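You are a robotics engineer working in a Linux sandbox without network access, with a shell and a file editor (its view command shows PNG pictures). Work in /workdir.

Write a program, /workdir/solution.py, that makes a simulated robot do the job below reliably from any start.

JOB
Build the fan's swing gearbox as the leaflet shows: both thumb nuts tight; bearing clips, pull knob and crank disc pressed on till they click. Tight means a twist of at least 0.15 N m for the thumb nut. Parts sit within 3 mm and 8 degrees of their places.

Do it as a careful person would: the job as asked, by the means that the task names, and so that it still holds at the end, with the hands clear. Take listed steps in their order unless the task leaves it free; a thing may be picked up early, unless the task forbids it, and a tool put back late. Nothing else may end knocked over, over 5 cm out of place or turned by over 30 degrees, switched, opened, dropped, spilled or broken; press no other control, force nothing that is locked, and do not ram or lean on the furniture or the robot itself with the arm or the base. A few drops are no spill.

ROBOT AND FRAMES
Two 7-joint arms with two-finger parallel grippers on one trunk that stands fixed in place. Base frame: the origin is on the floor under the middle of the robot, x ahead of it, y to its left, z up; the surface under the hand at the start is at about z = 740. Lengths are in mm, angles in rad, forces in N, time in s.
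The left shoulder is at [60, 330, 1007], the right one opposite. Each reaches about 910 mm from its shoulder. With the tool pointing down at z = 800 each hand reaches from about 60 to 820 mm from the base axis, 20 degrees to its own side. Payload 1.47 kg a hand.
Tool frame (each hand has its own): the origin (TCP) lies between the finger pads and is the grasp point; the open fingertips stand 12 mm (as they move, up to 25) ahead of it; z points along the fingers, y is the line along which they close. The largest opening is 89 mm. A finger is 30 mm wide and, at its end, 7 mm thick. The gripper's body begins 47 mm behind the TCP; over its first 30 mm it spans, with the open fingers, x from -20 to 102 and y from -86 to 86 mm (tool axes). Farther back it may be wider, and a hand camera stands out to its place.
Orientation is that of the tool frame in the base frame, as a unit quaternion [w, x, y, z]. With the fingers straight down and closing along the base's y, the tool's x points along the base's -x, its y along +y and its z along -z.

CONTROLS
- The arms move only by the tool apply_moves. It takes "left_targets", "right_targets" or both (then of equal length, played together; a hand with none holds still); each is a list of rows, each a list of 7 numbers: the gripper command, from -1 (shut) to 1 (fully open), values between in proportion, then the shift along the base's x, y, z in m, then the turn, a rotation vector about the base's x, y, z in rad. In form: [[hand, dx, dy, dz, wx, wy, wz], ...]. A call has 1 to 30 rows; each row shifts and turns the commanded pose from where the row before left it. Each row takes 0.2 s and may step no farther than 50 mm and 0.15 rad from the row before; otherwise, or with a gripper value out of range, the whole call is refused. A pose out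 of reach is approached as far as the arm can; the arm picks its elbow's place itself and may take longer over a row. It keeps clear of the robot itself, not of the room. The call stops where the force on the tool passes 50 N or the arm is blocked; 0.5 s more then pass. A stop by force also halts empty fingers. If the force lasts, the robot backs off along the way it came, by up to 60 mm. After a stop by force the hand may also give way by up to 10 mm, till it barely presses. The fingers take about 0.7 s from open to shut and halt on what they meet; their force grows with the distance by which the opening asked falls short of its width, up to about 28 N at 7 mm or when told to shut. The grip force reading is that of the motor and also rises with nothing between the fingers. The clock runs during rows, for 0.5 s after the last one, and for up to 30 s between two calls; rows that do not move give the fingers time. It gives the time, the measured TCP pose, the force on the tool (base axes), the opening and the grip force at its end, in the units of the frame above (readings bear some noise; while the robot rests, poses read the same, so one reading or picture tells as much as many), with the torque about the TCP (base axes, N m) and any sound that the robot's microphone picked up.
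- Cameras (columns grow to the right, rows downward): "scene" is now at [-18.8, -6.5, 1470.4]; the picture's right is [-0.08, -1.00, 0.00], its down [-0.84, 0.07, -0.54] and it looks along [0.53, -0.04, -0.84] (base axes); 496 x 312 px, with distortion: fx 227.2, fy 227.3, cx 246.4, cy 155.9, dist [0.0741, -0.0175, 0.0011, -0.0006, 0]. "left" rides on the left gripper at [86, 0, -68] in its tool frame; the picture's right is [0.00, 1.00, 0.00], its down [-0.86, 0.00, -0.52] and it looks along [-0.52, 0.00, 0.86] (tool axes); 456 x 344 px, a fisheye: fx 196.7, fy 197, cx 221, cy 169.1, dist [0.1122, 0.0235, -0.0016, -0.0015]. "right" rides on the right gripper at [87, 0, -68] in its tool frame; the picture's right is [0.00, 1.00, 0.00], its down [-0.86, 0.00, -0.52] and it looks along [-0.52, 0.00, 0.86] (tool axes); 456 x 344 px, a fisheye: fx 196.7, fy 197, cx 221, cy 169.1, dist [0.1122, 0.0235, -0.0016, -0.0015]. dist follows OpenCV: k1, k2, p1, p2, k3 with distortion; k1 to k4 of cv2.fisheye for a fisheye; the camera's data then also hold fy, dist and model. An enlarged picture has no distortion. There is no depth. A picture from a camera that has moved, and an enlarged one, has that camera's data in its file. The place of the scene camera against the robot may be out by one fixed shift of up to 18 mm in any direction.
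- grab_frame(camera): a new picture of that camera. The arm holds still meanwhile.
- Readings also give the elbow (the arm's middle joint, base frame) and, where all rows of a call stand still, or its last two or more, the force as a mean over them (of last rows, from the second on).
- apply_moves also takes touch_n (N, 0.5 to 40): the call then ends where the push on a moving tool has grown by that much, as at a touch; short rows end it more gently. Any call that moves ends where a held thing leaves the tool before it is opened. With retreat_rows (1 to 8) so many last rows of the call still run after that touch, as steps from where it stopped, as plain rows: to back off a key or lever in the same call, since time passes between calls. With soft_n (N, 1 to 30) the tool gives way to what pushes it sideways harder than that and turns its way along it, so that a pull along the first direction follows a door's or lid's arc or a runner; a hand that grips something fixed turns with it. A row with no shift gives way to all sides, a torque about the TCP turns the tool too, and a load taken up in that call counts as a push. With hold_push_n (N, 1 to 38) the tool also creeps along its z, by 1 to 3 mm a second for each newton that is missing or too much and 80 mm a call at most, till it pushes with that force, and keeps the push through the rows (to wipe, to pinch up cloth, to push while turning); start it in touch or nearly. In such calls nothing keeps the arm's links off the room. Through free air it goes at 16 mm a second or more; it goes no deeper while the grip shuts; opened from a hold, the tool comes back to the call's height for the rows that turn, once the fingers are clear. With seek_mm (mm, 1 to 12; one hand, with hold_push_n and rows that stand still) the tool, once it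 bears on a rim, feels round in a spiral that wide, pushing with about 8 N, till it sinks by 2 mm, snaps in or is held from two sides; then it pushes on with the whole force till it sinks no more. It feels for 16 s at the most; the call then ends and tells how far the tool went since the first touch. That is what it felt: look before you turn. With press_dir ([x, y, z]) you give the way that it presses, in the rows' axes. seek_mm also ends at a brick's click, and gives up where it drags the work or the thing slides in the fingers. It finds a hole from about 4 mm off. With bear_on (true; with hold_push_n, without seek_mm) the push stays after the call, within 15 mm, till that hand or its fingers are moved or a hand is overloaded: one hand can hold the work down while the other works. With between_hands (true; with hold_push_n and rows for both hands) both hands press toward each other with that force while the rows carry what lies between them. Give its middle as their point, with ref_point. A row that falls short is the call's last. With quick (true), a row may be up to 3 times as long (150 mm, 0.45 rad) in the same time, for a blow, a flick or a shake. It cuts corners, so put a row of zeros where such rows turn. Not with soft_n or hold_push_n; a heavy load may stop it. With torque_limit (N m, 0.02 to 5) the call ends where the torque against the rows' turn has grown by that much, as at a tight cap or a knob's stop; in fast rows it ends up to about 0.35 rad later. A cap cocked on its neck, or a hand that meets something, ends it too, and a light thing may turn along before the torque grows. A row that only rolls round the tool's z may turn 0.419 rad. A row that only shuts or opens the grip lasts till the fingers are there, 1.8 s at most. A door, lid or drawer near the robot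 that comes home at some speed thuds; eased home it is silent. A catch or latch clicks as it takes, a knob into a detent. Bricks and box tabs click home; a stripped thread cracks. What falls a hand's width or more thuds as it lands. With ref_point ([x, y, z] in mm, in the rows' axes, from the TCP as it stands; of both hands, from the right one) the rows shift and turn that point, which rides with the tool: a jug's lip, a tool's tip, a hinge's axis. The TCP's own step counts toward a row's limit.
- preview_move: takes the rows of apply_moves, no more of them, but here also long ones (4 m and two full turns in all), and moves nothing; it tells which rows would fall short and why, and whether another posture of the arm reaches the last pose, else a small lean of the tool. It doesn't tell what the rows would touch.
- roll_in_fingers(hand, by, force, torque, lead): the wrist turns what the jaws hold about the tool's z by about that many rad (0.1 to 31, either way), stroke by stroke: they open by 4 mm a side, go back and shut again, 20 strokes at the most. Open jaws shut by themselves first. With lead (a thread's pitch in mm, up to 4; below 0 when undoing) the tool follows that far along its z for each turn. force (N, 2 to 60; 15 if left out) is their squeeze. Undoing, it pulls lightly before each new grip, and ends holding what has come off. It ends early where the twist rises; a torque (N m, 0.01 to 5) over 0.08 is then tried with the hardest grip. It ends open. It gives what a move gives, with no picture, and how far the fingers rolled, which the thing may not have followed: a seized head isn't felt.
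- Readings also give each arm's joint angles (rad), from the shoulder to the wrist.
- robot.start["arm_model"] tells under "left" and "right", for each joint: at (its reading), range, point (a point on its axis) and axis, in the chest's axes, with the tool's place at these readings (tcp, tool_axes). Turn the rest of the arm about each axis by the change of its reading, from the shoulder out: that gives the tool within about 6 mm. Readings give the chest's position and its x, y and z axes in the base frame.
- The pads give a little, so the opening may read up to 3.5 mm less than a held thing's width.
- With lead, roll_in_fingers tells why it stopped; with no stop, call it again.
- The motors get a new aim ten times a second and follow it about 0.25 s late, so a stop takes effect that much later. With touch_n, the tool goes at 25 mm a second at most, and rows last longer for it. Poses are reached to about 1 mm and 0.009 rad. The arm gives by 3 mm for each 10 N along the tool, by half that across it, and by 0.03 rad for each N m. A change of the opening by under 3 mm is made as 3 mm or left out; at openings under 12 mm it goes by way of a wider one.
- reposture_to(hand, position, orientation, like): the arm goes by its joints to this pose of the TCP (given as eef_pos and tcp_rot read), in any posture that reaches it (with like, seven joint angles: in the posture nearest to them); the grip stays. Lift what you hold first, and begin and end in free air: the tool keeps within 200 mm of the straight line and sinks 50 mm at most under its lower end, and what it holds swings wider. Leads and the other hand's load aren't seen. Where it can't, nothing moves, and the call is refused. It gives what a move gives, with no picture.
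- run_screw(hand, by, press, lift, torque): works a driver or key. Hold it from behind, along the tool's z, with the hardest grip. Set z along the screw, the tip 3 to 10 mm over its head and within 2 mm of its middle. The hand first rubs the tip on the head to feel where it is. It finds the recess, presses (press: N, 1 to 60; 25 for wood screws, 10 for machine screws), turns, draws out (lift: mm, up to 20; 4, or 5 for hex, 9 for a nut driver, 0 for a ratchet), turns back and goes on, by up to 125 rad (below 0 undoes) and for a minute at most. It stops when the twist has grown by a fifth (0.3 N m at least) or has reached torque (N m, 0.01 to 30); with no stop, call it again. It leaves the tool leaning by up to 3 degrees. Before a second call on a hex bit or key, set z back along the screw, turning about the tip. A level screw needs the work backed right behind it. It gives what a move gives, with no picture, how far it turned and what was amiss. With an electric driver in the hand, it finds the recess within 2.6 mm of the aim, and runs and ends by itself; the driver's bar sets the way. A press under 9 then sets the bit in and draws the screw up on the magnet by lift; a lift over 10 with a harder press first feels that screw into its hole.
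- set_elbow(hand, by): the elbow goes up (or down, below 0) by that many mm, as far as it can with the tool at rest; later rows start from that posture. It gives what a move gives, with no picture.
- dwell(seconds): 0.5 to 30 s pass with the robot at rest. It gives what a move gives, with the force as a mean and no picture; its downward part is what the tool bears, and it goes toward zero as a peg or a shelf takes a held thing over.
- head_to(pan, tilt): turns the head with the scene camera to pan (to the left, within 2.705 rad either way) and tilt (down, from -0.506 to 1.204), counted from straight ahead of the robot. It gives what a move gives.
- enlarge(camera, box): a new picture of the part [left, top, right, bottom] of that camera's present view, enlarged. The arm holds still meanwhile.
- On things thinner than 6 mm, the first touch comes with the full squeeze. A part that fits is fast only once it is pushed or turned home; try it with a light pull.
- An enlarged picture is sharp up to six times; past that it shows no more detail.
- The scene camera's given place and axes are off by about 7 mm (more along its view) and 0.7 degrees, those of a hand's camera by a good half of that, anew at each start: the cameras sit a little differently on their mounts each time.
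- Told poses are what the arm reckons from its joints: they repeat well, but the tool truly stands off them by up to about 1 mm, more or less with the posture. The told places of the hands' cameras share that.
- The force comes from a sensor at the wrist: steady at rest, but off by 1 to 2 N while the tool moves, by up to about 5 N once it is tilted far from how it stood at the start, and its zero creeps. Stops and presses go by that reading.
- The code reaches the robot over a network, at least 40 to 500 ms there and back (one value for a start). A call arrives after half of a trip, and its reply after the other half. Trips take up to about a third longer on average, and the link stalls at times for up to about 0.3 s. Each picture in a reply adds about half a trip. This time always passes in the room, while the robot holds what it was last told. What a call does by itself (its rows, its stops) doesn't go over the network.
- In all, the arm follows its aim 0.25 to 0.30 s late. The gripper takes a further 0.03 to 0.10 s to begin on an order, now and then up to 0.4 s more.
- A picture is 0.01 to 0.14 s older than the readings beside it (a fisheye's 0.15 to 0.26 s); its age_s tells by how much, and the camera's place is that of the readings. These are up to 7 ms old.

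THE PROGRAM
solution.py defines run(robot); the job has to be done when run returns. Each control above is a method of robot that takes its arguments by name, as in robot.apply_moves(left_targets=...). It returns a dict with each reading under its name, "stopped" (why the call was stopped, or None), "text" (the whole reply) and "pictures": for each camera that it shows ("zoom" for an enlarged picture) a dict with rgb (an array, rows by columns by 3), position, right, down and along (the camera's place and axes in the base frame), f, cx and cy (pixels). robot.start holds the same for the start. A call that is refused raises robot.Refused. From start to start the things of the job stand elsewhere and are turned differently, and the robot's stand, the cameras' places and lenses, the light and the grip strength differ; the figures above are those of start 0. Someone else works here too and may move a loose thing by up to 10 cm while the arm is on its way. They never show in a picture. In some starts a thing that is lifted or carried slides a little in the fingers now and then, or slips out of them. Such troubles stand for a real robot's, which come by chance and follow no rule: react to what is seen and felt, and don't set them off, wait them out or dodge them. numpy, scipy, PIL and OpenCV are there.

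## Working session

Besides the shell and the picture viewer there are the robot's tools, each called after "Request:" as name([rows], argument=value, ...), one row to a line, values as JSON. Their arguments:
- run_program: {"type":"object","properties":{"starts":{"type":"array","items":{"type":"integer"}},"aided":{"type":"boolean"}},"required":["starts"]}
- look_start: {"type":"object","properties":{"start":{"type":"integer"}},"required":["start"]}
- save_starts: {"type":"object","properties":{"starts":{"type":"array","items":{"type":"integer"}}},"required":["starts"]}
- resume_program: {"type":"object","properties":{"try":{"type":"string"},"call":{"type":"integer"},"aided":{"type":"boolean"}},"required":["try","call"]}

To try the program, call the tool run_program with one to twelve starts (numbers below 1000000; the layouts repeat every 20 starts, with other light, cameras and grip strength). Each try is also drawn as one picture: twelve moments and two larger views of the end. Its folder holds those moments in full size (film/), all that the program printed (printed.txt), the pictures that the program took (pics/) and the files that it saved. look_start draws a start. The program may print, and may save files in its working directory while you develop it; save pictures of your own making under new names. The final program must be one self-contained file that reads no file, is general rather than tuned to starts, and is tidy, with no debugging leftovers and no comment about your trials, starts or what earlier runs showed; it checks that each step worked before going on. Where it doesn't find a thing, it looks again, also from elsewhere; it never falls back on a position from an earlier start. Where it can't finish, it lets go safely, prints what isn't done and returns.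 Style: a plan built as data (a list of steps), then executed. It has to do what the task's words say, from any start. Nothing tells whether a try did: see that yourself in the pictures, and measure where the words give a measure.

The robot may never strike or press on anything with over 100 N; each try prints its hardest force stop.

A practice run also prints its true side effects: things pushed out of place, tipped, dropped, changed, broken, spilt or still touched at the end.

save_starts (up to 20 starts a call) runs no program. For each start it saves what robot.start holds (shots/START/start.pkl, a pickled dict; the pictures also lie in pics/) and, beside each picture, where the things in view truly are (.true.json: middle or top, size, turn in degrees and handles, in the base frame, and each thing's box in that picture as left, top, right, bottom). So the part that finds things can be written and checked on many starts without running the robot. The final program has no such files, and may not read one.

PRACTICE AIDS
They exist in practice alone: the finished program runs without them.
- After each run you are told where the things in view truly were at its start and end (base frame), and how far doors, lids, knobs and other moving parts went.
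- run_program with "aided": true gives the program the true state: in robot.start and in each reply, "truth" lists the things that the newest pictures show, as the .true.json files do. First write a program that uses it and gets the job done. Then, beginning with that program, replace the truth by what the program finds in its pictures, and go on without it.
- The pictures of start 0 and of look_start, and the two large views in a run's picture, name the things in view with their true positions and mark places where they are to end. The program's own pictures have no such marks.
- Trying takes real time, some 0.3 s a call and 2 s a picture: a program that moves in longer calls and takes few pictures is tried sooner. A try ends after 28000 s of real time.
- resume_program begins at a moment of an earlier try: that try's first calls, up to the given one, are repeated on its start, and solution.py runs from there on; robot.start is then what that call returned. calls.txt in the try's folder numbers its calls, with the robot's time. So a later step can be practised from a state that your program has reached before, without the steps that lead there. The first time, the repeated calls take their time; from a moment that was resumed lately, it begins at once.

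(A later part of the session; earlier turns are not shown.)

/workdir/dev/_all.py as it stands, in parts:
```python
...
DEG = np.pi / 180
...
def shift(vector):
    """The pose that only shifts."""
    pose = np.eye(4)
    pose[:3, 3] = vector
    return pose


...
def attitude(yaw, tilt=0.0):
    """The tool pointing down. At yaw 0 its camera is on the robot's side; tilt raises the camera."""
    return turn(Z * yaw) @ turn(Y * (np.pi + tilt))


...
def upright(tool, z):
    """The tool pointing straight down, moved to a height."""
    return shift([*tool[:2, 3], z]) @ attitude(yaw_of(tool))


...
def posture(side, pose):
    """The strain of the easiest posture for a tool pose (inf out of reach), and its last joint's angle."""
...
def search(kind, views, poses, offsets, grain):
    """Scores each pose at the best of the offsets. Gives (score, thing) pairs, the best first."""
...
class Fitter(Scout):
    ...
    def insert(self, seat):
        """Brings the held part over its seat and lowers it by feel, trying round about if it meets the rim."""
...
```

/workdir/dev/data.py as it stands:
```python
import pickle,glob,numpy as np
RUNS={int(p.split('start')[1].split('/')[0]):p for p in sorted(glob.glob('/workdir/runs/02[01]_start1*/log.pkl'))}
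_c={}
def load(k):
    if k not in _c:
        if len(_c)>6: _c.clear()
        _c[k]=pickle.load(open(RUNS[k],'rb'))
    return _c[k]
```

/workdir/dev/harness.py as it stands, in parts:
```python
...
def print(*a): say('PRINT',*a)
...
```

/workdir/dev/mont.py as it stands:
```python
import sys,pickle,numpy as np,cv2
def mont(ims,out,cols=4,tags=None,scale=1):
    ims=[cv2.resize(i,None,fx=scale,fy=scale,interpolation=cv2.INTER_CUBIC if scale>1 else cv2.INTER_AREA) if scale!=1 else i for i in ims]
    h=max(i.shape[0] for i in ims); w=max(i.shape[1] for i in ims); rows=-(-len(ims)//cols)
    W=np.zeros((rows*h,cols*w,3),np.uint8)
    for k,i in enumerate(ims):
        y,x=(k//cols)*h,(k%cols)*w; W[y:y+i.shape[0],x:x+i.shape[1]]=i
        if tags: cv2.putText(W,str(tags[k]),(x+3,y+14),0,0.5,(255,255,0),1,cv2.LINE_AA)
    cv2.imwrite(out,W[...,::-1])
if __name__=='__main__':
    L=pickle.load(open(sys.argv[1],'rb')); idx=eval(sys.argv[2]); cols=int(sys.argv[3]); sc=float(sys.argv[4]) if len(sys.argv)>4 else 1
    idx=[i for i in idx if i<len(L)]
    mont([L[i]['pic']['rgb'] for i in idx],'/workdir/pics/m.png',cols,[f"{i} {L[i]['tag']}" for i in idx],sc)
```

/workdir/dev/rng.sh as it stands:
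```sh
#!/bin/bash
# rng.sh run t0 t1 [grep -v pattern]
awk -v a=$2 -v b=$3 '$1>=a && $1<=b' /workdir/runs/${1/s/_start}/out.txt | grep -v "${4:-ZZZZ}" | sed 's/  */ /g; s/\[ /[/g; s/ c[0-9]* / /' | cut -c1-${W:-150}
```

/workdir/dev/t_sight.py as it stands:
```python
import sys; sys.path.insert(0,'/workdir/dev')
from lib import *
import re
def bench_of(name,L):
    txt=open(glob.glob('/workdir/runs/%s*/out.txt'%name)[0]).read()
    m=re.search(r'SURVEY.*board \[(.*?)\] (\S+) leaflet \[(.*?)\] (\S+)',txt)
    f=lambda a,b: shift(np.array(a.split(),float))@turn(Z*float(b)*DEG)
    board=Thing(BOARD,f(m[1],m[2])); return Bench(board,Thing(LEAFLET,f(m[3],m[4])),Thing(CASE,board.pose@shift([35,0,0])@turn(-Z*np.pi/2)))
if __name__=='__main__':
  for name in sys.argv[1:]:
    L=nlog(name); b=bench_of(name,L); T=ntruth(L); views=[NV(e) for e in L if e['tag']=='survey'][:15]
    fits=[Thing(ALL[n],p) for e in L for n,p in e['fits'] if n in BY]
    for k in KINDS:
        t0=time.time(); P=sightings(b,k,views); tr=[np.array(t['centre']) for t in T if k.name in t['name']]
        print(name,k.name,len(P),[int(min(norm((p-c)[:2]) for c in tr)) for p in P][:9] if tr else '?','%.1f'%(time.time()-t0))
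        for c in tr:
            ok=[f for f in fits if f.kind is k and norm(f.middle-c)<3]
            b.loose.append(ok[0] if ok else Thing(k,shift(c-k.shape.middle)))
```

View /workdir/pics/leaf0.png

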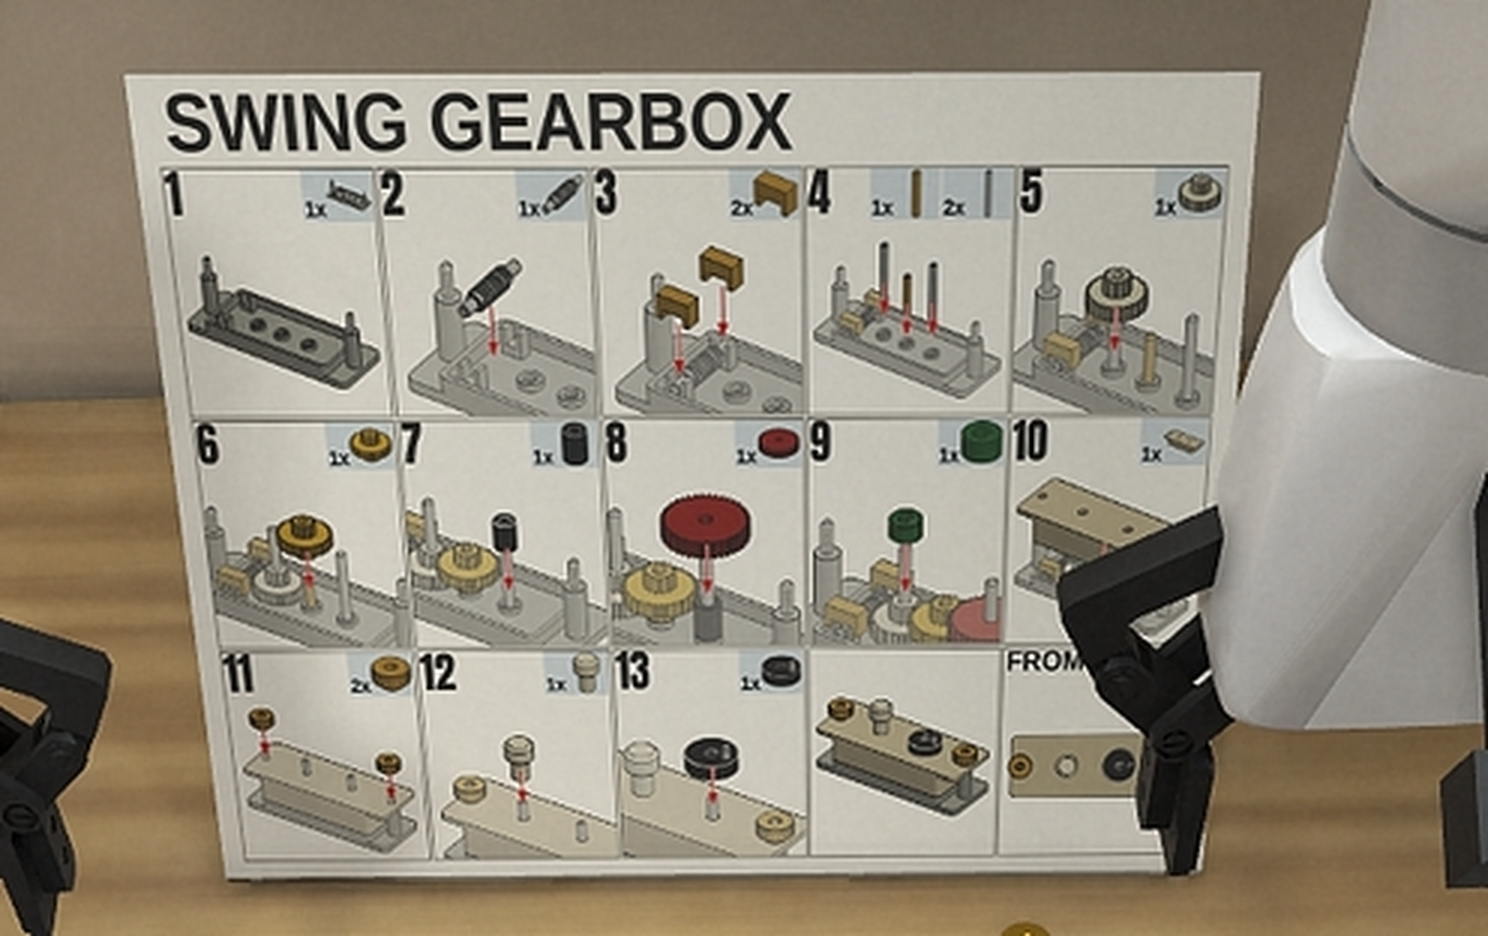

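View /workdir/start0/pics/000_scene.png

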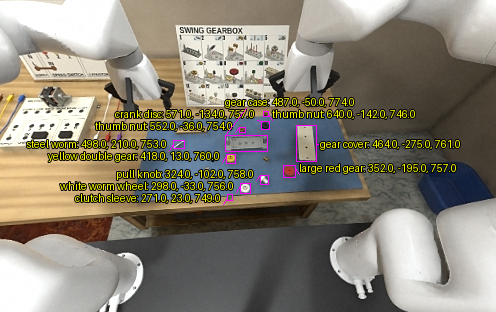

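```bash
cd /workdir && dev/rng.sh 025s108 690 800 "locate" | head -70; dev/rng.sh 025s117 850 945 "locate" | head -50
```

```text
 690 v104 force [-2.6 4.9 20. ] tips [-45.9 -18.7 27.6]
 692 v104 HEARD heard: snap
 692 v104 force [-3.9 5.3 24.4] tips [-46.2 -19.2 26.4]
 701 v106 track measure gearbox at [436.3 -0.1 774.6] lean 0 yaw -89.4 err ? ev [0.64 0.72 2384.33] moved [0.18 -0.17 0.04]
 701 v106 MEASURE bearing clip True miss [0. -0. 0.4] ang 0.8 ev [0.77 0.87 165.75] err [-0.2 0.1 0.6]
 701 v106 STEP put in the brass axle real 854 cpu 126
 713 v109 track review gearbox at [436.3 -0.3 774.6] lean 0 yaw -89.4 err ? ev [0.67 0.78 2350.93] moved [-0.01 -0.2 0. ]
 713 v109 track review thumb nut at [457.9 112.7 754.4] lean 0 yaw 0.0 err [-0.1 -0.3 0.4] ev [0.82 0.85 157.64] moved [-0.95 1.04 0. ]
 713 v109 track review clutch sleeve at [319.2 -55.1 752.5] lean 0 yaw -12.7 err [0.2 -0.1 0.5] ev [0.78 0.91 152.81] moved [-0.3 0.84 0. ]
 713 v109 track review gear spacer at [573.3 136.7 756.4] lean 0 yaw -184.1 err [0.3 -0.3 0.4] ev [0.7 0.73 124.24] moved [-0.25 1. 0. ]
 721 v111 grasp short brass axle 0.79 left w6 o20 pitch -7 tip [1. 0. 18.6] tool [512.5 171.2 792.3] yaw 20 tilt 10 0.4s
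 726 v112 track glance short brass axle at [507.3 169.2 766.8] lean 17 yaw 19.4 err [-4.7 -1.8 1.8] ev [0.57 0.35 69.21] moved [0.01 -0.09 0. ]
 733 v112 feel free tips [-169. 74.4 41.9] miss [0.4 -0.2 -0.2] F [0.1 -0.2 0.7]
 733 v113 track glance short brass axle at [507.2 169.3 766.8] lean 17 yaw 19.7 err [-4.8 -1.7 1.8] ev [0.49 0.59 75.68] moved [-0.13 0.04 0. ]
 735 v113 feel free tips [-169.3 74.2 19.5] miss [0.3 0.1 -0.2] F [0.3 -0.2 0.7]
 736 v113 opening 6.0 asked 0
 739 v114 load [-1.7 -0.1 -3.1] pitch -19.4 [0.62 0.62 33.44] err [-2.4 -1.3 4.3]
 739 v114 goal [440.6 0.3 789.5] yaw -14 tilt 12 lean 0 0.0s
 743 v115 track glance gearbox at [436.2 -0.3 774.5] lean 0 yaw -89.5 err ? ev [0.75 0.98 2086.93] moved [-0.13 0.06 0.01]
 746 v116 load [0. 0. 0.] pitch -0.0 [0.62 0.63 33.57] err [-2.9 0.2 4.1]
 750 v116 feel free part [-1.8 -0.1 31.2] low 14.2 miss [0. 0.1 -0.5] F [-0.5 0. 0.8]
 750 v117 track glance gearbox at [436.3 -0.1 774.6] lean 0 yaw -89.5 err ? ev [0.64 0.69 2044.86] moved [0.12 0.14 0.08]
 750 v118 load [-0.3 0.1 -0.3] pitch 0.0 [0.53 0.64 33.47] err [-2.6 0.5 4.5]
 752 v118 force [-2. 1.9 6.5] part [-1.5 0. 31.3] low 14.3
 754 v118 feel TOUCH part [-1.2 -0.2 31. ] low 14.0 miss [-0.1 -0.5 14.4] F [-0.2 -0.3 0.7]
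 756 v118 feel TOUCH part [-1.9 -0.6 30.6] low 13.6 miss [0.5 0.2 14.1] F [-0.8 -0.6 1.3]
 758 v118 feel TOUCH part [-1.8 0.1 30.4] low 13.3 miss [-1.1 -0. 13.8] F [-1.2 -0.8 1.1]
 760 v118 feel TOUCH part [-2.5 0.8 31.1] low 14.1 miss [0.7 -0.1 14.6] F [-0.4 -1. 1.2]
 763 v118 feel TOUCH part [-1.7 0.1 26.3] low 9.3 miss [0.1 1.1 9.8] F [-0.7 -0.4 0.5]
 766 v118 feel TOUCH part [-2. -0.1 25.4] low 8.4 miss [1. -1. 8.9] F [0.9 -0.7 1.4]
 768 v118 feel TOUCH part [-1.8 -0.3 30. ] low 13.0 miss [-1.3 1.3 13.4] F [-1.1 2.1 2.1]
 770 v118 feel TOUCH part [-2.1 2.5 30. ] low 13.0 miss [1.2 -0.7 13.5] F [-0.2 0.1 0.6]
 773 v118 feel TOUCH part [-0.7 0.3 30.3] low 13.3 miss [1.2 0.2 13.8] F [1.6 0.2 1.3]
 775 v118 feel TOUCH part [-1. -4.1 31.1] low 14.1 miss [-1.6 -0.7 14.5] F [0.2 -0.4 1.5]
 777 v118 feel TOUCH part [-1.9 1.9 26.7] low 9.7 miss [-0.5 0.3 10.2] F [0. -0.3 1.1]
 780 v118 feel TOUCH part [-2.9 -1.7 30.6] low 13.6 miss [0.7 0.1 14.1] F [0.3 -0.7 1. ]
 782 v118 feel TOUCH part [-0.9 1.8 29.5] low 12.5 miss [-0.6 0.4 13. ] F [0.3 0.1 0.7]
 784 v118 feel TOUCH part [-3.1 0.7 29.9] low 12.9 miss [0.6 -0.9 13.4] F [1.2 -1.2 1.3]
 787 v118 feel TOUCH part [-0.9 -0.2 28.2] low 11.2 miss [-0.2 1.4 11.7] F [1. 1.6 0.2]
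 787 v118 PRINT Trying to put in the brass axle: the short brass axle does not go into its seat.
 794 v119 track review gearbox at [434.3 0.2 774.6] lean 0 yaw -89.8 err ? ev [0.64 0.89 2370.62] moved [-1.95 0.29 0. ]
 794 v119 track review thumb nut at [458. 112.5 754.4] lean 0 yaw 0.0 err [0. -0.5 0.4] ev [0.71 0.84 165.89] moved [-0.81 0.87 0. ]
 794 v119 track review thumb nut at [567.9 -205.5 754.4] lean 0 yaw 0.0 err [-0.1 -0.5 0.4] ev [0.61 0.86 150.96] moved [-0.4 1.03 0. ]
 794 v119 track review clutch sleeve at [319.3 -55.2 752.5] lean 0 yaw -12.7 err [0.3 -0.2 0.5] ev [0.77 0.92 150.54] moved [-0.24 0.69 0. ]
 794 v119 track review gear spacer at [573.4 136.6 756.4] lean 0 yaw -184.1 err [0.4 -0.4 0.4] ev [0.77 0.72 128.19] moved [-0.13 0.92 0. ]
 794 v119 PRINT Trying to put in the brass axle: the short brass axle cannot be put there as it is held.
 797 v120 track review gearbox at [434.3 0.1 774.6] lean 0 yaw -89.7 err ? ev [0.65 0.87 2370.63] moved [-0.03 -0.03 0. ]
 797 v120 track review thumb nut at [458. 112.5 754.4] lean 0 yaw 0.0 err [-0. -0.5 0.4] ev [0.72 0.82 165.89] moved [-0.86 0.85 0. ]
 797 v120 track review thumb nut at [568. -205.6 754.4] lean 0 yaw 0.0 err [-0. -0.6 0.4] ev [0.63 0.88 150.95] moved [-0.29 0.94 0. ]
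 797 v120 track review clutch sleeve at [319.3 -55.3 752.5] lean 0 yaw -12.7 err [0.3 -0.3 0.5] ev [0.77 0.92 150.53] moved [-0.22 0.65 0. ]
 797 v120 track review gear spacer at [573.5 136.6 756.4] lean 0 yaw -184.1 err [0.5 -0.4 0.4] ev [0.77 0.71 128.2 ] moved [-0.13 0.94 0. ]
 797 v120 PRINT Trying to put in the brass axle: the short brass axle cannot be put there as it is held.
 800 v121 track review gearbox at [434.3 0.1 774.6] lean 0 yaw -89.7 err ? ev [0.65 0.88 2370.62] moved [0.02 0. 0. ]
 800 v121 track review thumb nut at [458. 112.5 754.4] lean 0 yaw 0.0 err [-0. -0.5 0.4] ev [0.72 0.84 165.89] moved [-0.85 0.86 0. ]
 800 v121 track review thumb nut at [568. -205.6 754.4] lean 0 yaw 0.0 err [-0. -0.6 0.4] ev [0.62 0.87 150.95] moved [-0.28 0.92 0. ]
 800 v121 track review clutch sleeve at [319.3 -55.3 752.5] lean 0 yaw -12.7 err [0.3 -0.3 0.5] ev [0.77 0.91 150.53] moved [-0.21 0.64 0. ]
 800 v121 track review gear spacer at [573.4 136.6 756.4] lean 0 yaw -184.1 err [0.4 -0.4 0.4] ev [0.77 0.71 128.2 ] moved [-0.14 0.94 0. ]
 800 v121 PRINT Trying to put in the brass axle: the short brass axle cannot be put there as it is held.
 852 v114 force [-3.2 1.6 9.9] tips [-45.7 -18.4 27.5]
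 853 v114 force [-5.6 3.3 15. ] tips [-45.6 -18.3 27.3]
 854 v114 force [-7.4 4.5 22.2] tips [-45.4 -18.1 27.2]
 855 v114 HEARD heard: snap
 855 v114 force [-8.3 5.8 26.6] tips [-45.7 -18.8 26.2]
 864 v116 track measure gearbox at [537.4 -99.4 773.7] lean 0 yaw -90.1 err ? ev [0.61 0.63 2415.82] moved [0.63 -0.5 -0.28]
 864 v116 MEASURE bearing clip True miss [0.1 -0.1 0.5] ang 0.2 ev [0.77 0.92 198.2 ] err [0.4 1. -0.2]
 864 v116 STEP put in the brass axle real 1008 cpu 157
 864 v116 grasp short brass axle 0.85 left w6 o20 pitch -7 tip [1. 0. 18.6] tool [609.6 72.2 791.1] yaw 155 tilt 15 1.1s
 874 v117 track glance short brass axle at [617.4 69.4 766.2] lean 22 yaw -206.2 err [5.4 -1.6 1.2] ev [0.45 0.36 74.61] moved [0.63 0.57 0. ]
 879 v117 feel free tips [-170.1 77.7 41.5] miss [-0.4 0.5 -0.7] F [-0.6 -0.2 -1. ]
 879 v118 track glance short brass axle at [618.1 69.3 766.2] lean 22 yaw -206.1 err [6.1 -1.7 1.2] ev [0.46 0.54 80.18] moved [0.68 -0.13 0. ]
 881 v118 feel free tips [-170.1 79. 17.7] miss [0.2 0.7 -1.3] F [-0.7 -0.3 -1. ]
 882 v118 opening 6.0 asked 0
 887 v119 load [0.1 0. 0.1] pitch -0.0 [0.3 0.2 31.73] err [6. -2.1 1.3]
 887 v119 goal [537.4 -95.9 792.9] yaw -90 tilt -7 lean 0 0.0s
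 892 v120 track glance gearbox at [537.9 -99.5 774.4] lean 0 yaw -90.1 err ? ev [0.7 0.97 2189.13] moved [0.47 -0.09 -0.13]
 897 v121 load [-2.8 -0.1 -3. ] pitch -23.9 [0.46 0.53 33.44] err [0.3 5.3 1.3]
 902 v121 feel free part [-1.8 0.1 31.5] low 14.5 miss [0.1 0.1 -0.2] F [-0.9 0.3 -0.2]
 902 v122 track glance gearbox at [537.4 -99. 774.3] lean 0 yaw -90.1 err ? ev [0.63 0.91 1526.3 ] moved [-0.43 0.5 -0.05]
 902 v123 load [-0.3 -0. -0.3] pitch 0.0 [0.47 0.54 32.83] err [0.9 3.9 3.6]
 905 v123 feel TOUCH part [-1.6 0.4 30.4] low 13.4 miss [0.5 -0.1 13.9] F [-1.2 0.6 0.3]
 907 v123 feel TOUCH part [-2.9 0.3 29. ] low 12.0 miss [0.1 0. 12.5] F [-1. 0.4 -0.1]
 910 v123 feel TOUCH part [-1.7 -0.1 30.2] low 13.2 miss [-0. 1.3 13.7] F [-0.2 1.2 0.2]
 912 v123 feel TOUCH part [-0.3 -1.8 30.8] low 13.8 miss [-0.7 -1.5 14.2] F [-0.7 -0.1 0.6]
 914 v123 feel TOUCH part [-2.3 1.1 29.3] low 12.3 miss [-0.1 0.6 12.8] F [-1.1 1.1 0.4]
 917 v123 feel TOUCH part [-2.4 1.2 29.3] low 12.3 miss [-0. -0.5 12.8] F [-0.9 0.7 0.1]
 919 v123 feel TOUCH part [-1.1 -0.4 30.7] low 13.7 miss [0.7 0.5 14.1] F [-0.2 1.4 0.9]
 921 v123 feel TOUCH part [-2.8 -1. 30. ] low 13.0 miss [0.2 0. 13.5] F [0.5 0.6 0.6]
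 923 v123 feel TOUCH part [-1.1 0.4 30.3] low 13.3 miss [-0.6 0.5 13.7] F [-1. 3. 1.4]
 926 v123 feel TOUCH part [-3.1 -0.2 28.1] low 11.1 miss [-0.2 -0.9 11.6] F [-0.8 0.1 0.1]
 928 v123 feel TOUCH part [0.5 0. 30.9] low 13.9 miss [-0. 0.3 14.4] F [-0.7 0.4 0.4]
 930 v123 feel TOUCH part [-3.3 0.9 29.1] low 12.1 miss [-0.4 -0.9 12.5] F [-1.7 -0.2 0.3]
 932 v123 feel TOUCH part [-1.2 0.2 30.3] low 13.3 miss [1.4 1.8 13.7] F [-1. 2.6 1.4]
 935 v123 feel TOUCH part [-3.1 -1.1 29.7] low 12.7 miss [0.1 -0.9 13.2] F [0.7 0.7 0.5]
 937 v123 feel TOUCH part [0.8 -0.3 30.7] low 13.7 miss [-1.5 -0.2 14.1] F [-0.8 0.6 0.7]
 937 v123 PRINT Trying to put in the brass axle: the short brass axle does not go into its seat.
 942 v124 track review gearbox at [537.5 -99.4 774.3] lean 0 yaw -90.1 err ? ev [0.71 0.96 2197.02] moved [0.07 -0.41 0. ]
 942 v124 track review large red gear at [403.2 -242.5 757.3] lean 0 yaw 32.8 err [1.2 2.5 0.3] ev [0.68 0.95 242.88] moved [1.43 2.22 0. ]
 942 v124 track review yellow double gear at [444.8 -121.7 759.9] lean 0 yaw 0.0 err [0.8 1.3 -0.1] ev [0.62 0.91 291.34] moved [0.93 1.1 0. ]
 942 v124 track review crank disc at [633.2 -194.3 756.9] lean 0 yaw -242.8 err [0.2 1.7 -0.1] ev [0.76 0.74 241.44] moved [0.31 1.42 0. ]
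 942 v124 track review pull knob at [695.4 -205.3 750.4] lean 90 yaw -120.1 err [0.4 1.7 0.4] ev [0.48 0.74 184.23] moved [0.3 1.71 0. ]
 942 v124 track review thumb nut at [560.3 -205. 754.4] lean 0 yaw 76.2 err [0.3 2. 0.4] ev [0.73 0.88 150.45] moved [0.57 1.53 0. ]
 942 v124 track review clutch sleeve at [510.8 -275.1 752.5] lean 0 yaw 0.0 err [0.8 1.9 0.5] ev [0.75 0.76 58.61] moved [1.25 1.41 0. ]
 942 v124 PRINT Trying to put in the brass axle: the short brass axle cannot be put there as it is held.
 945 v125 track review gearbox at [537.4 -99.4 774.3] lean 0 yaw -90.1 err ? ev [0.71 0.96 2197. ] moved [-0.11 -0.02 0. ]
 945 v125 track review large red gear at [403.3 -242.5 757.3] lean 0 yaw 32.8 err [1.3 2.5 0.3] ev [0.69 0.95 242.88] moved [1.47 2.28 0. ]
 945 v125 track review yellow double gear at [444.7 -121.7 759.9] lean 0 yaw 0.0 err [0.7 1.3 -0.1] ev [0.62 0.92 291.34] moved [0.81 1.08 0. ]
 945 v125 track review crank disc at [633.1 -194.3 756.9] lean 0 yaw -243.0 err [0.1 1.7 -0.1] ev [0.76 0.74 241.44] moved [0.2 1.37 0. ]
 945 v125 track review pull knob at [695.3 -205.4 750.4] lean 90 yaw -120.3 err [0.3 1.6 0.4] ev [0.5 0.75 184.14] moved [0.19 1.62 0. ]
```

```bash
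cd /workdir && cp -r src bak/src_025 && cat dev/ed.py dev/t_plan.py && ls shots | tr '\n' ' ' && grep -h " grasp " runs/02[345]*/out.txt | grep -v none | awk '{for(i=1;i<=NF;i++) if($i=="tilt" && $(i+1)>35) print}' | sed 's/  */ /g' | cut -c1-150 | head -60
```

```text
def sub(p,a,b):
    p='/workdir/'+p; s=open(p).read(); assert s.count(a)==1,(p,a,s.count(a)); open(p,'w').write(s.replace(a,b))
def between(p,a,b,new):
    """replace from marker a up to (not including) marker b (None: end)"""
    p='/workdir/'+p; s=open(p).read(); assert s.count(a)==1,(p,a,s.count(a)); i=s.index(a); j=s.index(b,i+1) if b else len(s); open(p,'w').write(s[:i]+new+s[j:])
import sys; sys.path.insert(0,'/workdir/dev')
from t_sight import *
class H:
    def __init__(s,side): s.side=side
hands=[H('left'),H('right')]
SEATS=[WORM_SEAT,*CLIP_SEATS,*AXLE_SEATS,WHEEL_SEAT,DOUBLE_GEAR_SEAT,SPACER_SEAT,RED_GEAR_SEAT,SLEEVE_SEAT,COVER_SEAT,*NUT_SEATS,KNOB_SEAT,CRANK_SEAT]
def gd(g,b,goals,k):
    if not g.hand: return 'none'
    tool=g.part@g.hold; tip=carry(g.hold,Z*tip_reach(g.width)); h=g.hand; h.load=Thing(k,inverse(g.hold)); h.opening=g.width
    goal=choose_goal(b,h,goals); end=goal@g.hold
    return '%.2f %s w%.0f o%.0f pitch %.0f tip %s pick yaw %.0f tilt %.0f -> yaw %.0f tilt %.0f lean %.0f'%(g.cost,h.side,g.width,g.opening,tilt_of(g.hold)/DEG,tip.round(1),yaw_of(tool)/DEG,tilt_of(tool)/DEG,yaw_of(end)/DEG,tilt_of(end)/DEG,k.lean(goal)/DEG)
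if __name__=='__main__':
    name=sys.argv[1]; L=nlog(name); b=bench_of(name,L); T=ntruth(L)
    fits=[Thing(ALL[n],p) for e in L for n,p in e['fits'] if n in BY]
    for k in KINDS:
        for c in [np.array(t['centre']) for t in T if k.name in t['name']]:
            ok=[f for f in fits if f.kind is k and norm(f.middle-c)<3]
            b.loose.append(ok[0] if ok else Thing(k,shift(c-k.shape.middle)))
    for seat in SEATS:
        t=[t for t in b.loose if t.kind is seat.kind][0]; t0=time.time()
        P=seat.kind.equivalents(b.gearbox.pose@seat.pose(seat.proud+seat.drop)); goals=(P,np.zeros(len(P)))
        g=choose_grasp(b,hands,t,goals,[]); print('%-18s'%seat.kind.name,'%.1fs'%(time.time()-t0),gd(g,b,goals,t.kind))
        if g.cost>4:
            t0=time.time(); goals=resting_goals(b,t.kind,t.middle); t1=time.time(); g=choose_grasp(b,hands,t,goals,[]); print('      stage',len(goals[0]),'%.1f+%.1fs'%(t1-t0,time.time()-t1),gd(g,b,goals,t.kind))
        b.loose.remove(t); b.record(seat,Thing(seat.kind,seat.pose(0)))
0 1 10 11 12 13 14 15 16 17 18 19 2 3 4 5 6 7 8 9  427 c207 v70 grasp bearing clip 4.56 right w19 o33 pitch -30 tip [-10.9 0. 1.8] tool [ 398.5 -108.1 775.9] yaw 143 tilt 60 0.6s
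 529 c267 v79 grasp bearing clip 6.26 left w19 o33 pitch -38 tip [-11.3 0. 2. ] tool [504. 337.1 775.9] yaw 127 tilt 57 2.5s
 421 c201 v70 grasp bearing clip 4.83 left w19 o33 pitch -30 tip [-10.9 0. 1.8] tool [418.9 227.3 775.9] yaw -74 tilt 60 5.1s
 448 c217 v70 grasp bearing clip 5.08 left w19 o33 pitch -38 tip [-9.5 0. 2.1] tool [374.8 232.3 777.2] yaw 101 tilt 52 6.0s
 504 c238 v74 grasp bearing clip 4.87 left w19 o33 pitch -30 tip [-10.9 0. 1.8] tool [385.1 -30.8 775.9] yaw -155 tilt 60 6.4s
 412 c195 v70 grasp bearing clip 4.34 left w19 o33 pitch -30 tip [-11.4 0. 2.6] tool [501.1 62.6 776.4] yaw -84 tilt 60 0.6s
 498 c247 v83 grasp bearing clip 4.88 right w19 o33 pitch -30 tip [-12.2 0. 1. ] tool [280.3 117.4 777.2] yaw 16 tilt 60 0.3s
 499 c234 v78 grasp bearing clip 14.48 left w19 o33 pitch -142 tip [-0.1 0. 1.9] tool [302.5 219.5 769.7] yaw -137 tilt 37 1.7s
 544 c257 v84 grasp bearing clip 6.11 left w19 o33 pitch -38 tip [-11.3 0. 2. ] tool [385.7 197.2 776.5] yaw -73 tilt 57 3.3s
 614 c288 v90 grasp bearing clip 11.86 left w19 o33 pitch -128 tip [3.8 0. 0.3] tool [504.6 172.5 778.9] yaw 74 tilt 49 3.6s
 431 c213 v70 grasp bearing clip 4.60 right w19 o33 pitch -30 tip [-10.9 0. 1.8] tool [ 397.4 -109.1 775.7] yaw 144 tilt 60 0.6s
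 628 c343 v96 grasp bearing clip 4.91 left w19 o33 pitch -30 tip [-11.4 0. 2.6] tool [502.7 337.3 776.2] yaw 127 tilt 60 0.1s
 455 c213 v70 grasp bearing clip 5.84 left w19 o33 pitch -30 tip [-11.4 0. 2.6] tool [341.9 215.6 776.2] yaw 124 tilt 60 0.6s
 633 c327 v93 grasp bearing clip 7.48 left w19 o33 pitch -30 tip [-11.4 0. 2.6] tool [341.6 216.4 776.2] yaw 124 tilt 60 0.2s
1053 c614 v148 grasp long steel axle 7.31 left w6 o20 pitch -30 tip [-10.1 0. 41. ] tool [402.5 30.9 773.4] yaw -136 tilt 60 1.6s
1326 c784 v193 grasp clutch sleeve 6.41 left w16 o30 pitch -30 tip [-7.3 0. -0.9] tool [296.9 14.7 767.8] yaw -175 tilt 60 2.2s
 453 c200 v70 grasp bearing clip 5.58 left w19 o33 pitch -30 tip [-11.4 0. 2.6] tool [342.7 145. 776.2] yaw -174 tilt 60 0.7s
 534 c251 v83 grasp bearing clip 4.56 left w19 o33 pitch -30 tip [-11.4 0. 2.6] tool [601.3 341.4 776.2] yaw 59 tilt 60 0.1s
1136 c614 v188 grasp white worm wheel 12.22 left w31 o45 pitch -113 tip [ 7.7 0. -4.2] tool [324.2 234.4 769.4] yaw -0 tilt 56 1.5s
1187 c640 v194 grasp white worm wheel 5.81 right w31 o45 pitch -30 tip [-2.1 0. 1.6] tool [480.9 164. 778. ] yaw 168 tilt 60 1.8s
 602 c310 v93 grasp bearing clip 4.70 left w19 o33 pitch -30 tip [-11.4 0. 2.6] tool [450.7 357.6 776.2] yaw -100 tilt 60 0.1s
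 574 c292 v91 grasp bearing clip 4.49 right w19 o33 pitch -30 tip [-11.4 0. 2.6] tool [413.8 -24. 776.2] yaw 76 tilt 60 0.2s
 509 c197 v70 grasp bearing clip 4.93 right w19 o33 pitch -30 tip [-10.9 0. 1.8] tool [584.9 123.3 775.7] yaw 154 tilt 60 4.5s
 435 c216 v70 grasp bearing clip 5.11 left w19 o33 pitch -30 tip [-10.9 0. 1.8] tool [560.6 207.7 775.7] yaw -142 tilt 60 7.0s
 560 c297 v89 grasp bearing clip 5.29 right w19 o33 pitch -30 tip [-11.4 0. 2.6] tool [394.1 209.3 776.2] yaw 162 tilt 60 0.1s
 622 c333 v93 grasp bearing clip 6.78 right w19 o33 pitch -30 tip [-11.4 0. 2.6] tool [393. 208.7 776.2] yaw 161 tilt 60 0.1s
 665 c358 v95 grasp bearing clip 8.28 right w19 o33 pitch -30 tip [-11.4 0. 2.6] tool [393. 209. 776.2] yaw 161 tilt 60 0.2s
 710 c385 v97 grasp bearing clip 9.79 right w19 o33 pitch -30 tip [-11.4 0. 2.6] tool [393.1 209.1 776.2] yaw 161 tilt 60 0.2s
 559 c247 v86 grasp bearing clip 4.87 left w19 o33 pitch -30 tip [-10.9 0. 1.8] tool [496.6 -48.6 775.7] yaw -139 tilt 60 4.3s
 610 c270 v92 grasp bearing clip 4.85 left w19 o33 pitch -30 tip [-10.9 0. 1.8] tool [480.2 -63.1 775.7] yaw -134 tilt 60 3.7s
```

```bash
cd /workdir && cat > dev/t_tilt.py <<'E'
import sys; sys.path.insert(0,'/workdir/dev')
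from lib import *
import re
for f in sorted(glob.glob('/workdir/runs/%s/out.txt'%sys.argv[1])):
    rows=open(f).read().splitlines()
    for i,r in enumerate(rows):
        m=re.search(r' grasp .* (left|right) .*tool \[(.*)\] yaw (\S+) tilt (\S+)',r)
        if m and float(m[4])>35:
            p=shift(np.array(m[2].split(),float))@attitude(float(m[3])*DEG,float(m[4])*DEG)
            nxt=[]
            for q in rows[i+1:]:
                if ' grasp ' in q or 'MEASURE' in q: break
                nxt.append(q)
            up=shift(Z*75)@p
            print(f[14:17]+f[-11:-8],m[1][0],p[:2,3].round(),m[3],m[4],*[np.array(posture(m[1],x)) for x in (upright(up,up[2,3]),up,p)],'elbow',sum('set_elbow' in q for q in nxt),'repost',sum('reposture' in q for q in nxt))
E
python3 dev/t_tilt.py '02[345]*'; grep -h "set_elbow" runs/025_start117/out.txt runs/025_start101/out.txt | sed 's/  */ /g' | cut -c1-200 | head -40
```

```text
024100 r [ 398. -108.] 143 60 [0.   1.23] [0.2  2.55] [0.34 2.71] elbow 0 repost 0
024100 l [504. 337.] 127 57 [ 0.   -0.95] [ 0.35 -2.47] [ 0.62 -2.71] elbow 0 repost 0
024103 l [419. 227.] -74 60 [0.   2.12] [0.09 2.63] [0.14 2.67] elbow 0 repost 0
024106 l [375. 232.] 101 52 [ 0.   -1.07] [ 0.24 -2.47] [ 0.43 -2.71] elbow 0 repost 0
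024106 l [385. -31.] -155 60 [0.   1.27] [0.21 2.47] [0.23 2.59] elbow 0 repost 0
024111 l [501.  63.] -84 60 [0.   2.24] [0.05 2.51] [0.05 2.59] elbow 0 repost 0
024111 r [280. 117.] 16 60 [ 0.03 -2.32] [ 0.07 -2.59] [ 0.07 -2.63] elbow 0 repost 0
024114 l [302. 220.] -137 37 [0.32 1.19] [0.55 2.28] [0.54 2.63] elbow 0 repost 0
024114 l [386. 197.] -73 57 [0.   2.24] [0.11 2.67] [0.18 2.67] elbow 0 repost 0
024114 l [505. 172.] 74 49 [ 0.  -1.5] [ 0.11 -2.36] [ 0.13 -2.51] elbow 0 repost 0
025100 r [ 397. -109.] 144 60 [0.   1.23] [0.21 2.55] [0.36 2.71] elbow 0 repost 0
025100 l [503. 337.] 127 60 [ 0.   -0.95] [ 0.36 -2.55] [ 0.7  -2.74] elbow 0 repost 0
025101 l [342. 216.] 124 60 [ 0.04 -0.6 ] [ inf -2.9] [ 2.34 -2.9 ] elbow 8 repost 1
025101 l [342. 216.] 124 60 [ 0.04 -0.6 ] [ inf -2.9] [ 2.34 -2.9 ] elbow 0 repost 0
025101 l [402.  31.] -136 60 [0.  1.5] [0.14 2.51] [0.16 2.63] elbow 0 repost 0
025101 l [297.  15.] -175 60 [0.   1.03] [0.3  2.59] [0.75 2.82] elbow 0 repost 0
025104 l [343. 145.] -174 60 [0.   0.68] [0.96 2.63] [1.6 2.9] elbow 0 repost 0
025104 l [601. 341.] 59 60 [ 0.   -2.12] [ 0.1  -2.43] [ 0.15 -2.47] elbow 0 repost 0
025104 l [324. 234.] -0 56 [ 0.25 -2.63] [ 0.42 -2.74] [ 0.47 -2.74] elbow 0 repost 0
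025104 r [481. 164.] 168 60 [0.41 1.07] [0.66 2.2 ] [0.69 2.32] elbow 0 repost 0
025108 l [451. 358.] -100 60 [0.   1.34] [0.18 2.55] [0.28 2.67] elbow 0 repost 0
025112 r [414. -24.] 76 60 [0.   2.51] [0.09 2.67] [0.15 2.71] elbow 0 repost 0
025113 r [585. 123.] 154 60 [0.07 1.15] [ inf -2.9] [0.28 2.2 ] elbow 0 repost 0
025117 l [561. 208.] -142 60 [0.   0.91] [0.36 2.47] [0.45 2.67] elbow 0 repost 0
025117 r [394. 209.] 162 60 [1.2  1.34] [1.37 2.2 ] [1.39 2.32] elbow 8 repost 1
025117 r [393. 209.] 161 60 [1.18 1.34] [1.36 2.2 ] [1.37 2.32] elbow 8 repost 1
025117 r [393. 209.] 161 60 [1.19 1.34] [1.36 2.2 ] [1.38 2.32] elbow 0 repost 0
025117 r [393. 209.] 161 60 [1.19 1.34] [1.36 2.2 ] [1.38 2.32] elbow 0 repost 0
025119 l [497. -49.] -139 60 [0.   1.42] [0.16 2.32] [0.17 2.39] elbow 0 repost 0
025119 l [480. -63.] -134 60 [0.   1.54] [0.13 2.32] [0.14 2.39] elbow 0 repost 0
 585 c307 v90 set_elbow right aim [393. 208.7 843.3] yaw 161 tilt 60 is [393. 209.3 843.6] yaw 161 tilt 50 [-1.19 -1.01 2.19 1.57 -0.15 0.88 1.72] q7 2.20
 587 c309 v90 set_elbow right aim [393. 208.7 843.3] yaw 161 tilt 60 is [393.3 209. 843.4] yaw 161 tilt 53 [-1.59 -0.79 2.79 1.51 -0.79 1.08 2.08] q7 2.20
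 589 c311 v90 set_elbow right aim [393. 208.7 843.3] yaw 161 tilt 60 is [393.2 208.7 842.9] yaw 161 tilt 53 [-1.78 -0.76 3.05 1.5 -0.97 1.18 2.16] q7 2.20
 591 c313 v90 set_elbow right aim [393. 208.7 843.3] yaw 161 tilt 60 is [393.2 208.8 843. ] yaw 161 tilt 53 [-1.78 -0.76 3.05 1.5 -0.97 1.18 2.16] q7 2.20
 605 c319 v90 set_elbow right aim [393. 208.7 843.3] yaw 161 tilt 60 is [392.2 208.7 843.6] yaw 161 tilt 53 [ 1.19 0.77 0.15 1.49 -1.11 1.28 2.21] q7 2.20
 607 c321 v90 set_elbow right aim [393. 208.7 843.3] yaw 161 tilt 60 is [392.2 208.7 843.6] yaw 161 tilt 53 [ 1.19 0.77 0.15 1.49 -1.11 1.28 2.21] q7 2.20
 609 c323 v90 set_elbow right aim [393. 208.7 843.3] yaw 161 tilt 60 is [392.2 208.7 843.6] yaw 161 tilt 53 [ 1.19 0.77 0.15 1.49 -1.11 1.28 2.21] q7 2.20
 610 c325 v90 set_elbow right aim [393. 208.7 843.3] yaw 161 tilt 60 is [392.2 208.7 843.6] yaw 161 tilt 53 [ 1.19 0.77 0.15 1.49 -1.11 1.28 2.21] q7 2.20
 629 c336 v94 set_elbow right aim [393. 209. 843.3] yaw 161 tilt 60 is [393.4 209.6 842.7] yaw 162 tilt 54 [ 1.19 0.78 0.15 1.48 -1.12 1.28 2.21] q7 2.20
 631 c338 v94 set_elbow right aim [393. 209. 843.3] yaw 161 tilt 60 is [393.5 209.5 842.7] yaw 162 tilt 54 [ 1.19 0.78 0.15 1.48 -1.12 1.28 2.21] q7 2.20
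 632 c340 v94 set_elbow right aim [393. 209. 843.3] yaw 161 tilt 60 is [393.5 209.5 842.7] yaw 162 tilt 54 [ 1.19 0.78 0.15 1.48 -1.12 1.28 2.21] q7 2.20
 634 c342 v94 set_elbow right aim [393. 209. 843.3] yaw 161 tilt 60 is [393.5 209.5 842.7] yaw 162 tilt 54 [ 1.19 0.78 0.15 1.48 -1.12 1.28 2.21] q7 2.20
 654 c348 v94 set_elbow right aim [393. 209. 843.3] yaw 161 tilt 60 is [392.7 208.8 843.8] yaw 161 tilt 53 [ 1.19 0.77 0.15 1.49 -1.11 1.28 2.2 ] q7 2.20
 656 c350 v94 set_elbow right aim [393. 209. 843.3] yaw 161 tilt 60 is [392.7 208.9 843.8] yaw 161 tilt 53 [ 1.19 0.77 0.15 1.49 -1.11 1.28 2.2 ] q7 2.20
 658 c352 v94 set_elbow right aim [393. 209. 843.3] yaw 161 tilt 60 is [392.7 208.9 843.8] yaw 161 tilt 53 [ 1.19 0.77 0.15 1.49 -1.11 1.28 2.2 ] q7 2.20
 659 c354 v94 set_elbow right aim [393. 209. 843.3] yaw 161 tilt 60 is [392.7 208.9 843.8] yaw 161 tilt 53 [ 1.19 0.77 0.15 1.49 -1.11 1.28 2.2 ] q7 2.20
 672 c361 v96 set_elbow right aim [393.1 209.1 843.3] yaw 161 tilt 60 is [392.5 208.8 843.2] yaw 162 tilt 54 [ 1.19 0.77 0.15 1.49 -1.12 1.28 2.21] q7 2.20
 674 c363 v96 set_elbow right aim [393.1 209.1 843.3] yaw 161 tilt 60 is [392.6 208.6 842.8] yaw 162 tilt 54 [ 1.19 0.77 0.15 1.49 -1.12 1.28 2.2 ] q7 2.20
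 676 c365 v96 set_elbow right aim [393.1 209.1 843.3] yaw 161 tilt 60 is [392.6 208.6 842.8] yaw 162 tilt 54 [ 1.19 0.77 0.15 1.49 -1.12 1.28 2.2 ] q7 2.20
 678 c367 v96 set_elbow right aim [393.1 209.1 843.3] yaw 161 tilt 60 is [392.6 208.6 842.8] yaw 162 tilt 54 [ 1.19 0.77 0.15 1.49 -1.12 1.28 2.2 ] q7 2.20
 698 c373 v96 set_elbow right aim [393.1 209.1 843.3] yaw 161 tilt 60 is [392.9 208.7 843.5] yaw 161 tilt 53 [ 1.2 0.78 0.14 1.48 -1.1 1.28 2.2 ] q7 2.20
 699 c375 v96 set_elbow right aim [393.1 209.1 843.3] yaw 161 tilt 60 is [392.9 208.7 843.6] yaw 161 tilt 53 [ 1.2 0.78 0.14 1.48 -1.1 1.28 2.2 ] q7 2.20
 701 c377 v96 set_elbow right aim [393.1 209.1 843.3] yaw 161 tilt 60 is [392.8 208.7 843.6] yaw 161 tilt 53 [ 1.2 0.78 0.14 1.48 -1.1 1.28 2.2 ] q7 2.20
 703 c379 v96 set_elbow right aim [393.1 209.1 843.3] yaw 161 tilt 60 is [392.9 208.7 843.6] yaw 161 tilt 53 [ 1.2 0.78 0.14 1.48 -1.1 1.28 2.2 ] q7 2.20
 466 c217 v71 set_elbow left aim [341.6 216.4 843.3] yaw 124 tilt 60 is [341.8 217.4 843.4] yaw 124 tilt 21 [-1.89 1.23 1.82 2.93 -1.27 0.92 0.05] q7 -2.90
 467 c219 v71 set_elbow left aim [341.6 216.4 843.3] yaw 124 tilt 60 is [341.6 217.2 843.4] yaw 124 tilt 21 [-1.89 1.23 1.82 2.93 -1.27 0.92 0.05] q7 -2.90
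 469 c221 v71 set_elbow left aim [341.6 216.4 843.3] yaw 124 tilt 60 is [341.6 217.2 843.4] yaw 124 tilt 21 [-1.89 1.23 1.82 2.93 -1.27 0.92 0.05] q7 -2.90
 471 c223 v71 set_elbow left aim [341.6 216.4 843.3] yaw 124 tilt 60 is [341.6 217.2 843.4] yaw 124 tilt 21 [-1.89 1.23 1.82 2.93 -1.27 0.92 0.05] q7 -2.90
 489 c228 v71 set_elbow left aim [341.6 216.4 843.3] yaw 124 tilt 60 is [342.3 215.6 844. ] yaw 124 tilt 45 [ 0.02 -0.55 0.17 3.07 1.6 0.61 -2.19] q7 -2.90
 491 c230 v71 set_elbow left aim [341.6 216.4 843.3] yaw 124 tilt 60 is [342.3 215.6 844. ] yaw 124 tilt 45 [ 0.02 -0.55 0.17 3.07 1.6 0.61 -2.19] q7 -2.90
 492 c232 v71 set_elbow left aim [341.6 216.4 843.3] yaw 124 tilt 60 is [342.3 215.6 844. ] yaw 124 tilt 45 [ 0.02 -0.55 0.17 3.07 1.6 0.61 -2.19] q7 -2.90
 494 c234 v71 set_elbow left aim [341.6 216.4 843.3] yaw 124 tilt 60 is [342.3 215.6 844. ] yaw 124 tilt 45 [ 0.02 -0.55 0.17 3.07 1.6 0.61 -2.19] q7 -2.90
1067 c620 v149 set_elbow left aim [402.8 30.3 843.8] yaw -136 tilt 60 is [402.8 30.4 843.8] yaw -136 tilt 49 [ 3.06 -1.26 -1.59 2.09 -1.67 2.18 2.66] q7 2.51
1069 c622 v149 set_elbow left aim [402.8 30.3 843.8] yaw -136 tilt 60 is [403.2 31.6 844.3] yaw -135 tilt 49 [ 3.06 -1.28 -1.58 2.08 -1.68 2.21 2.66] q7 2.51
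1071 c624 v149 set_elbow left aim [402.8 30.3 843.8] yaw -136 tilt 60 is [403.4 32.8 843.8] yaw -135 tilt 49 [ 3.06 -1.28 -1.59 2.09 -1.69 2.21 2.67] q7 2.51
1073 c626 v149 set_elbow left aim [402.8 30.3 843.8] yaw -136 tilt 60 is [404.6 34. 844. ] yaw -135 tilt 49 [ 3.06 -1.29 -1.58 2.09 -1.69 2.21 2.67] q7 2.51
```

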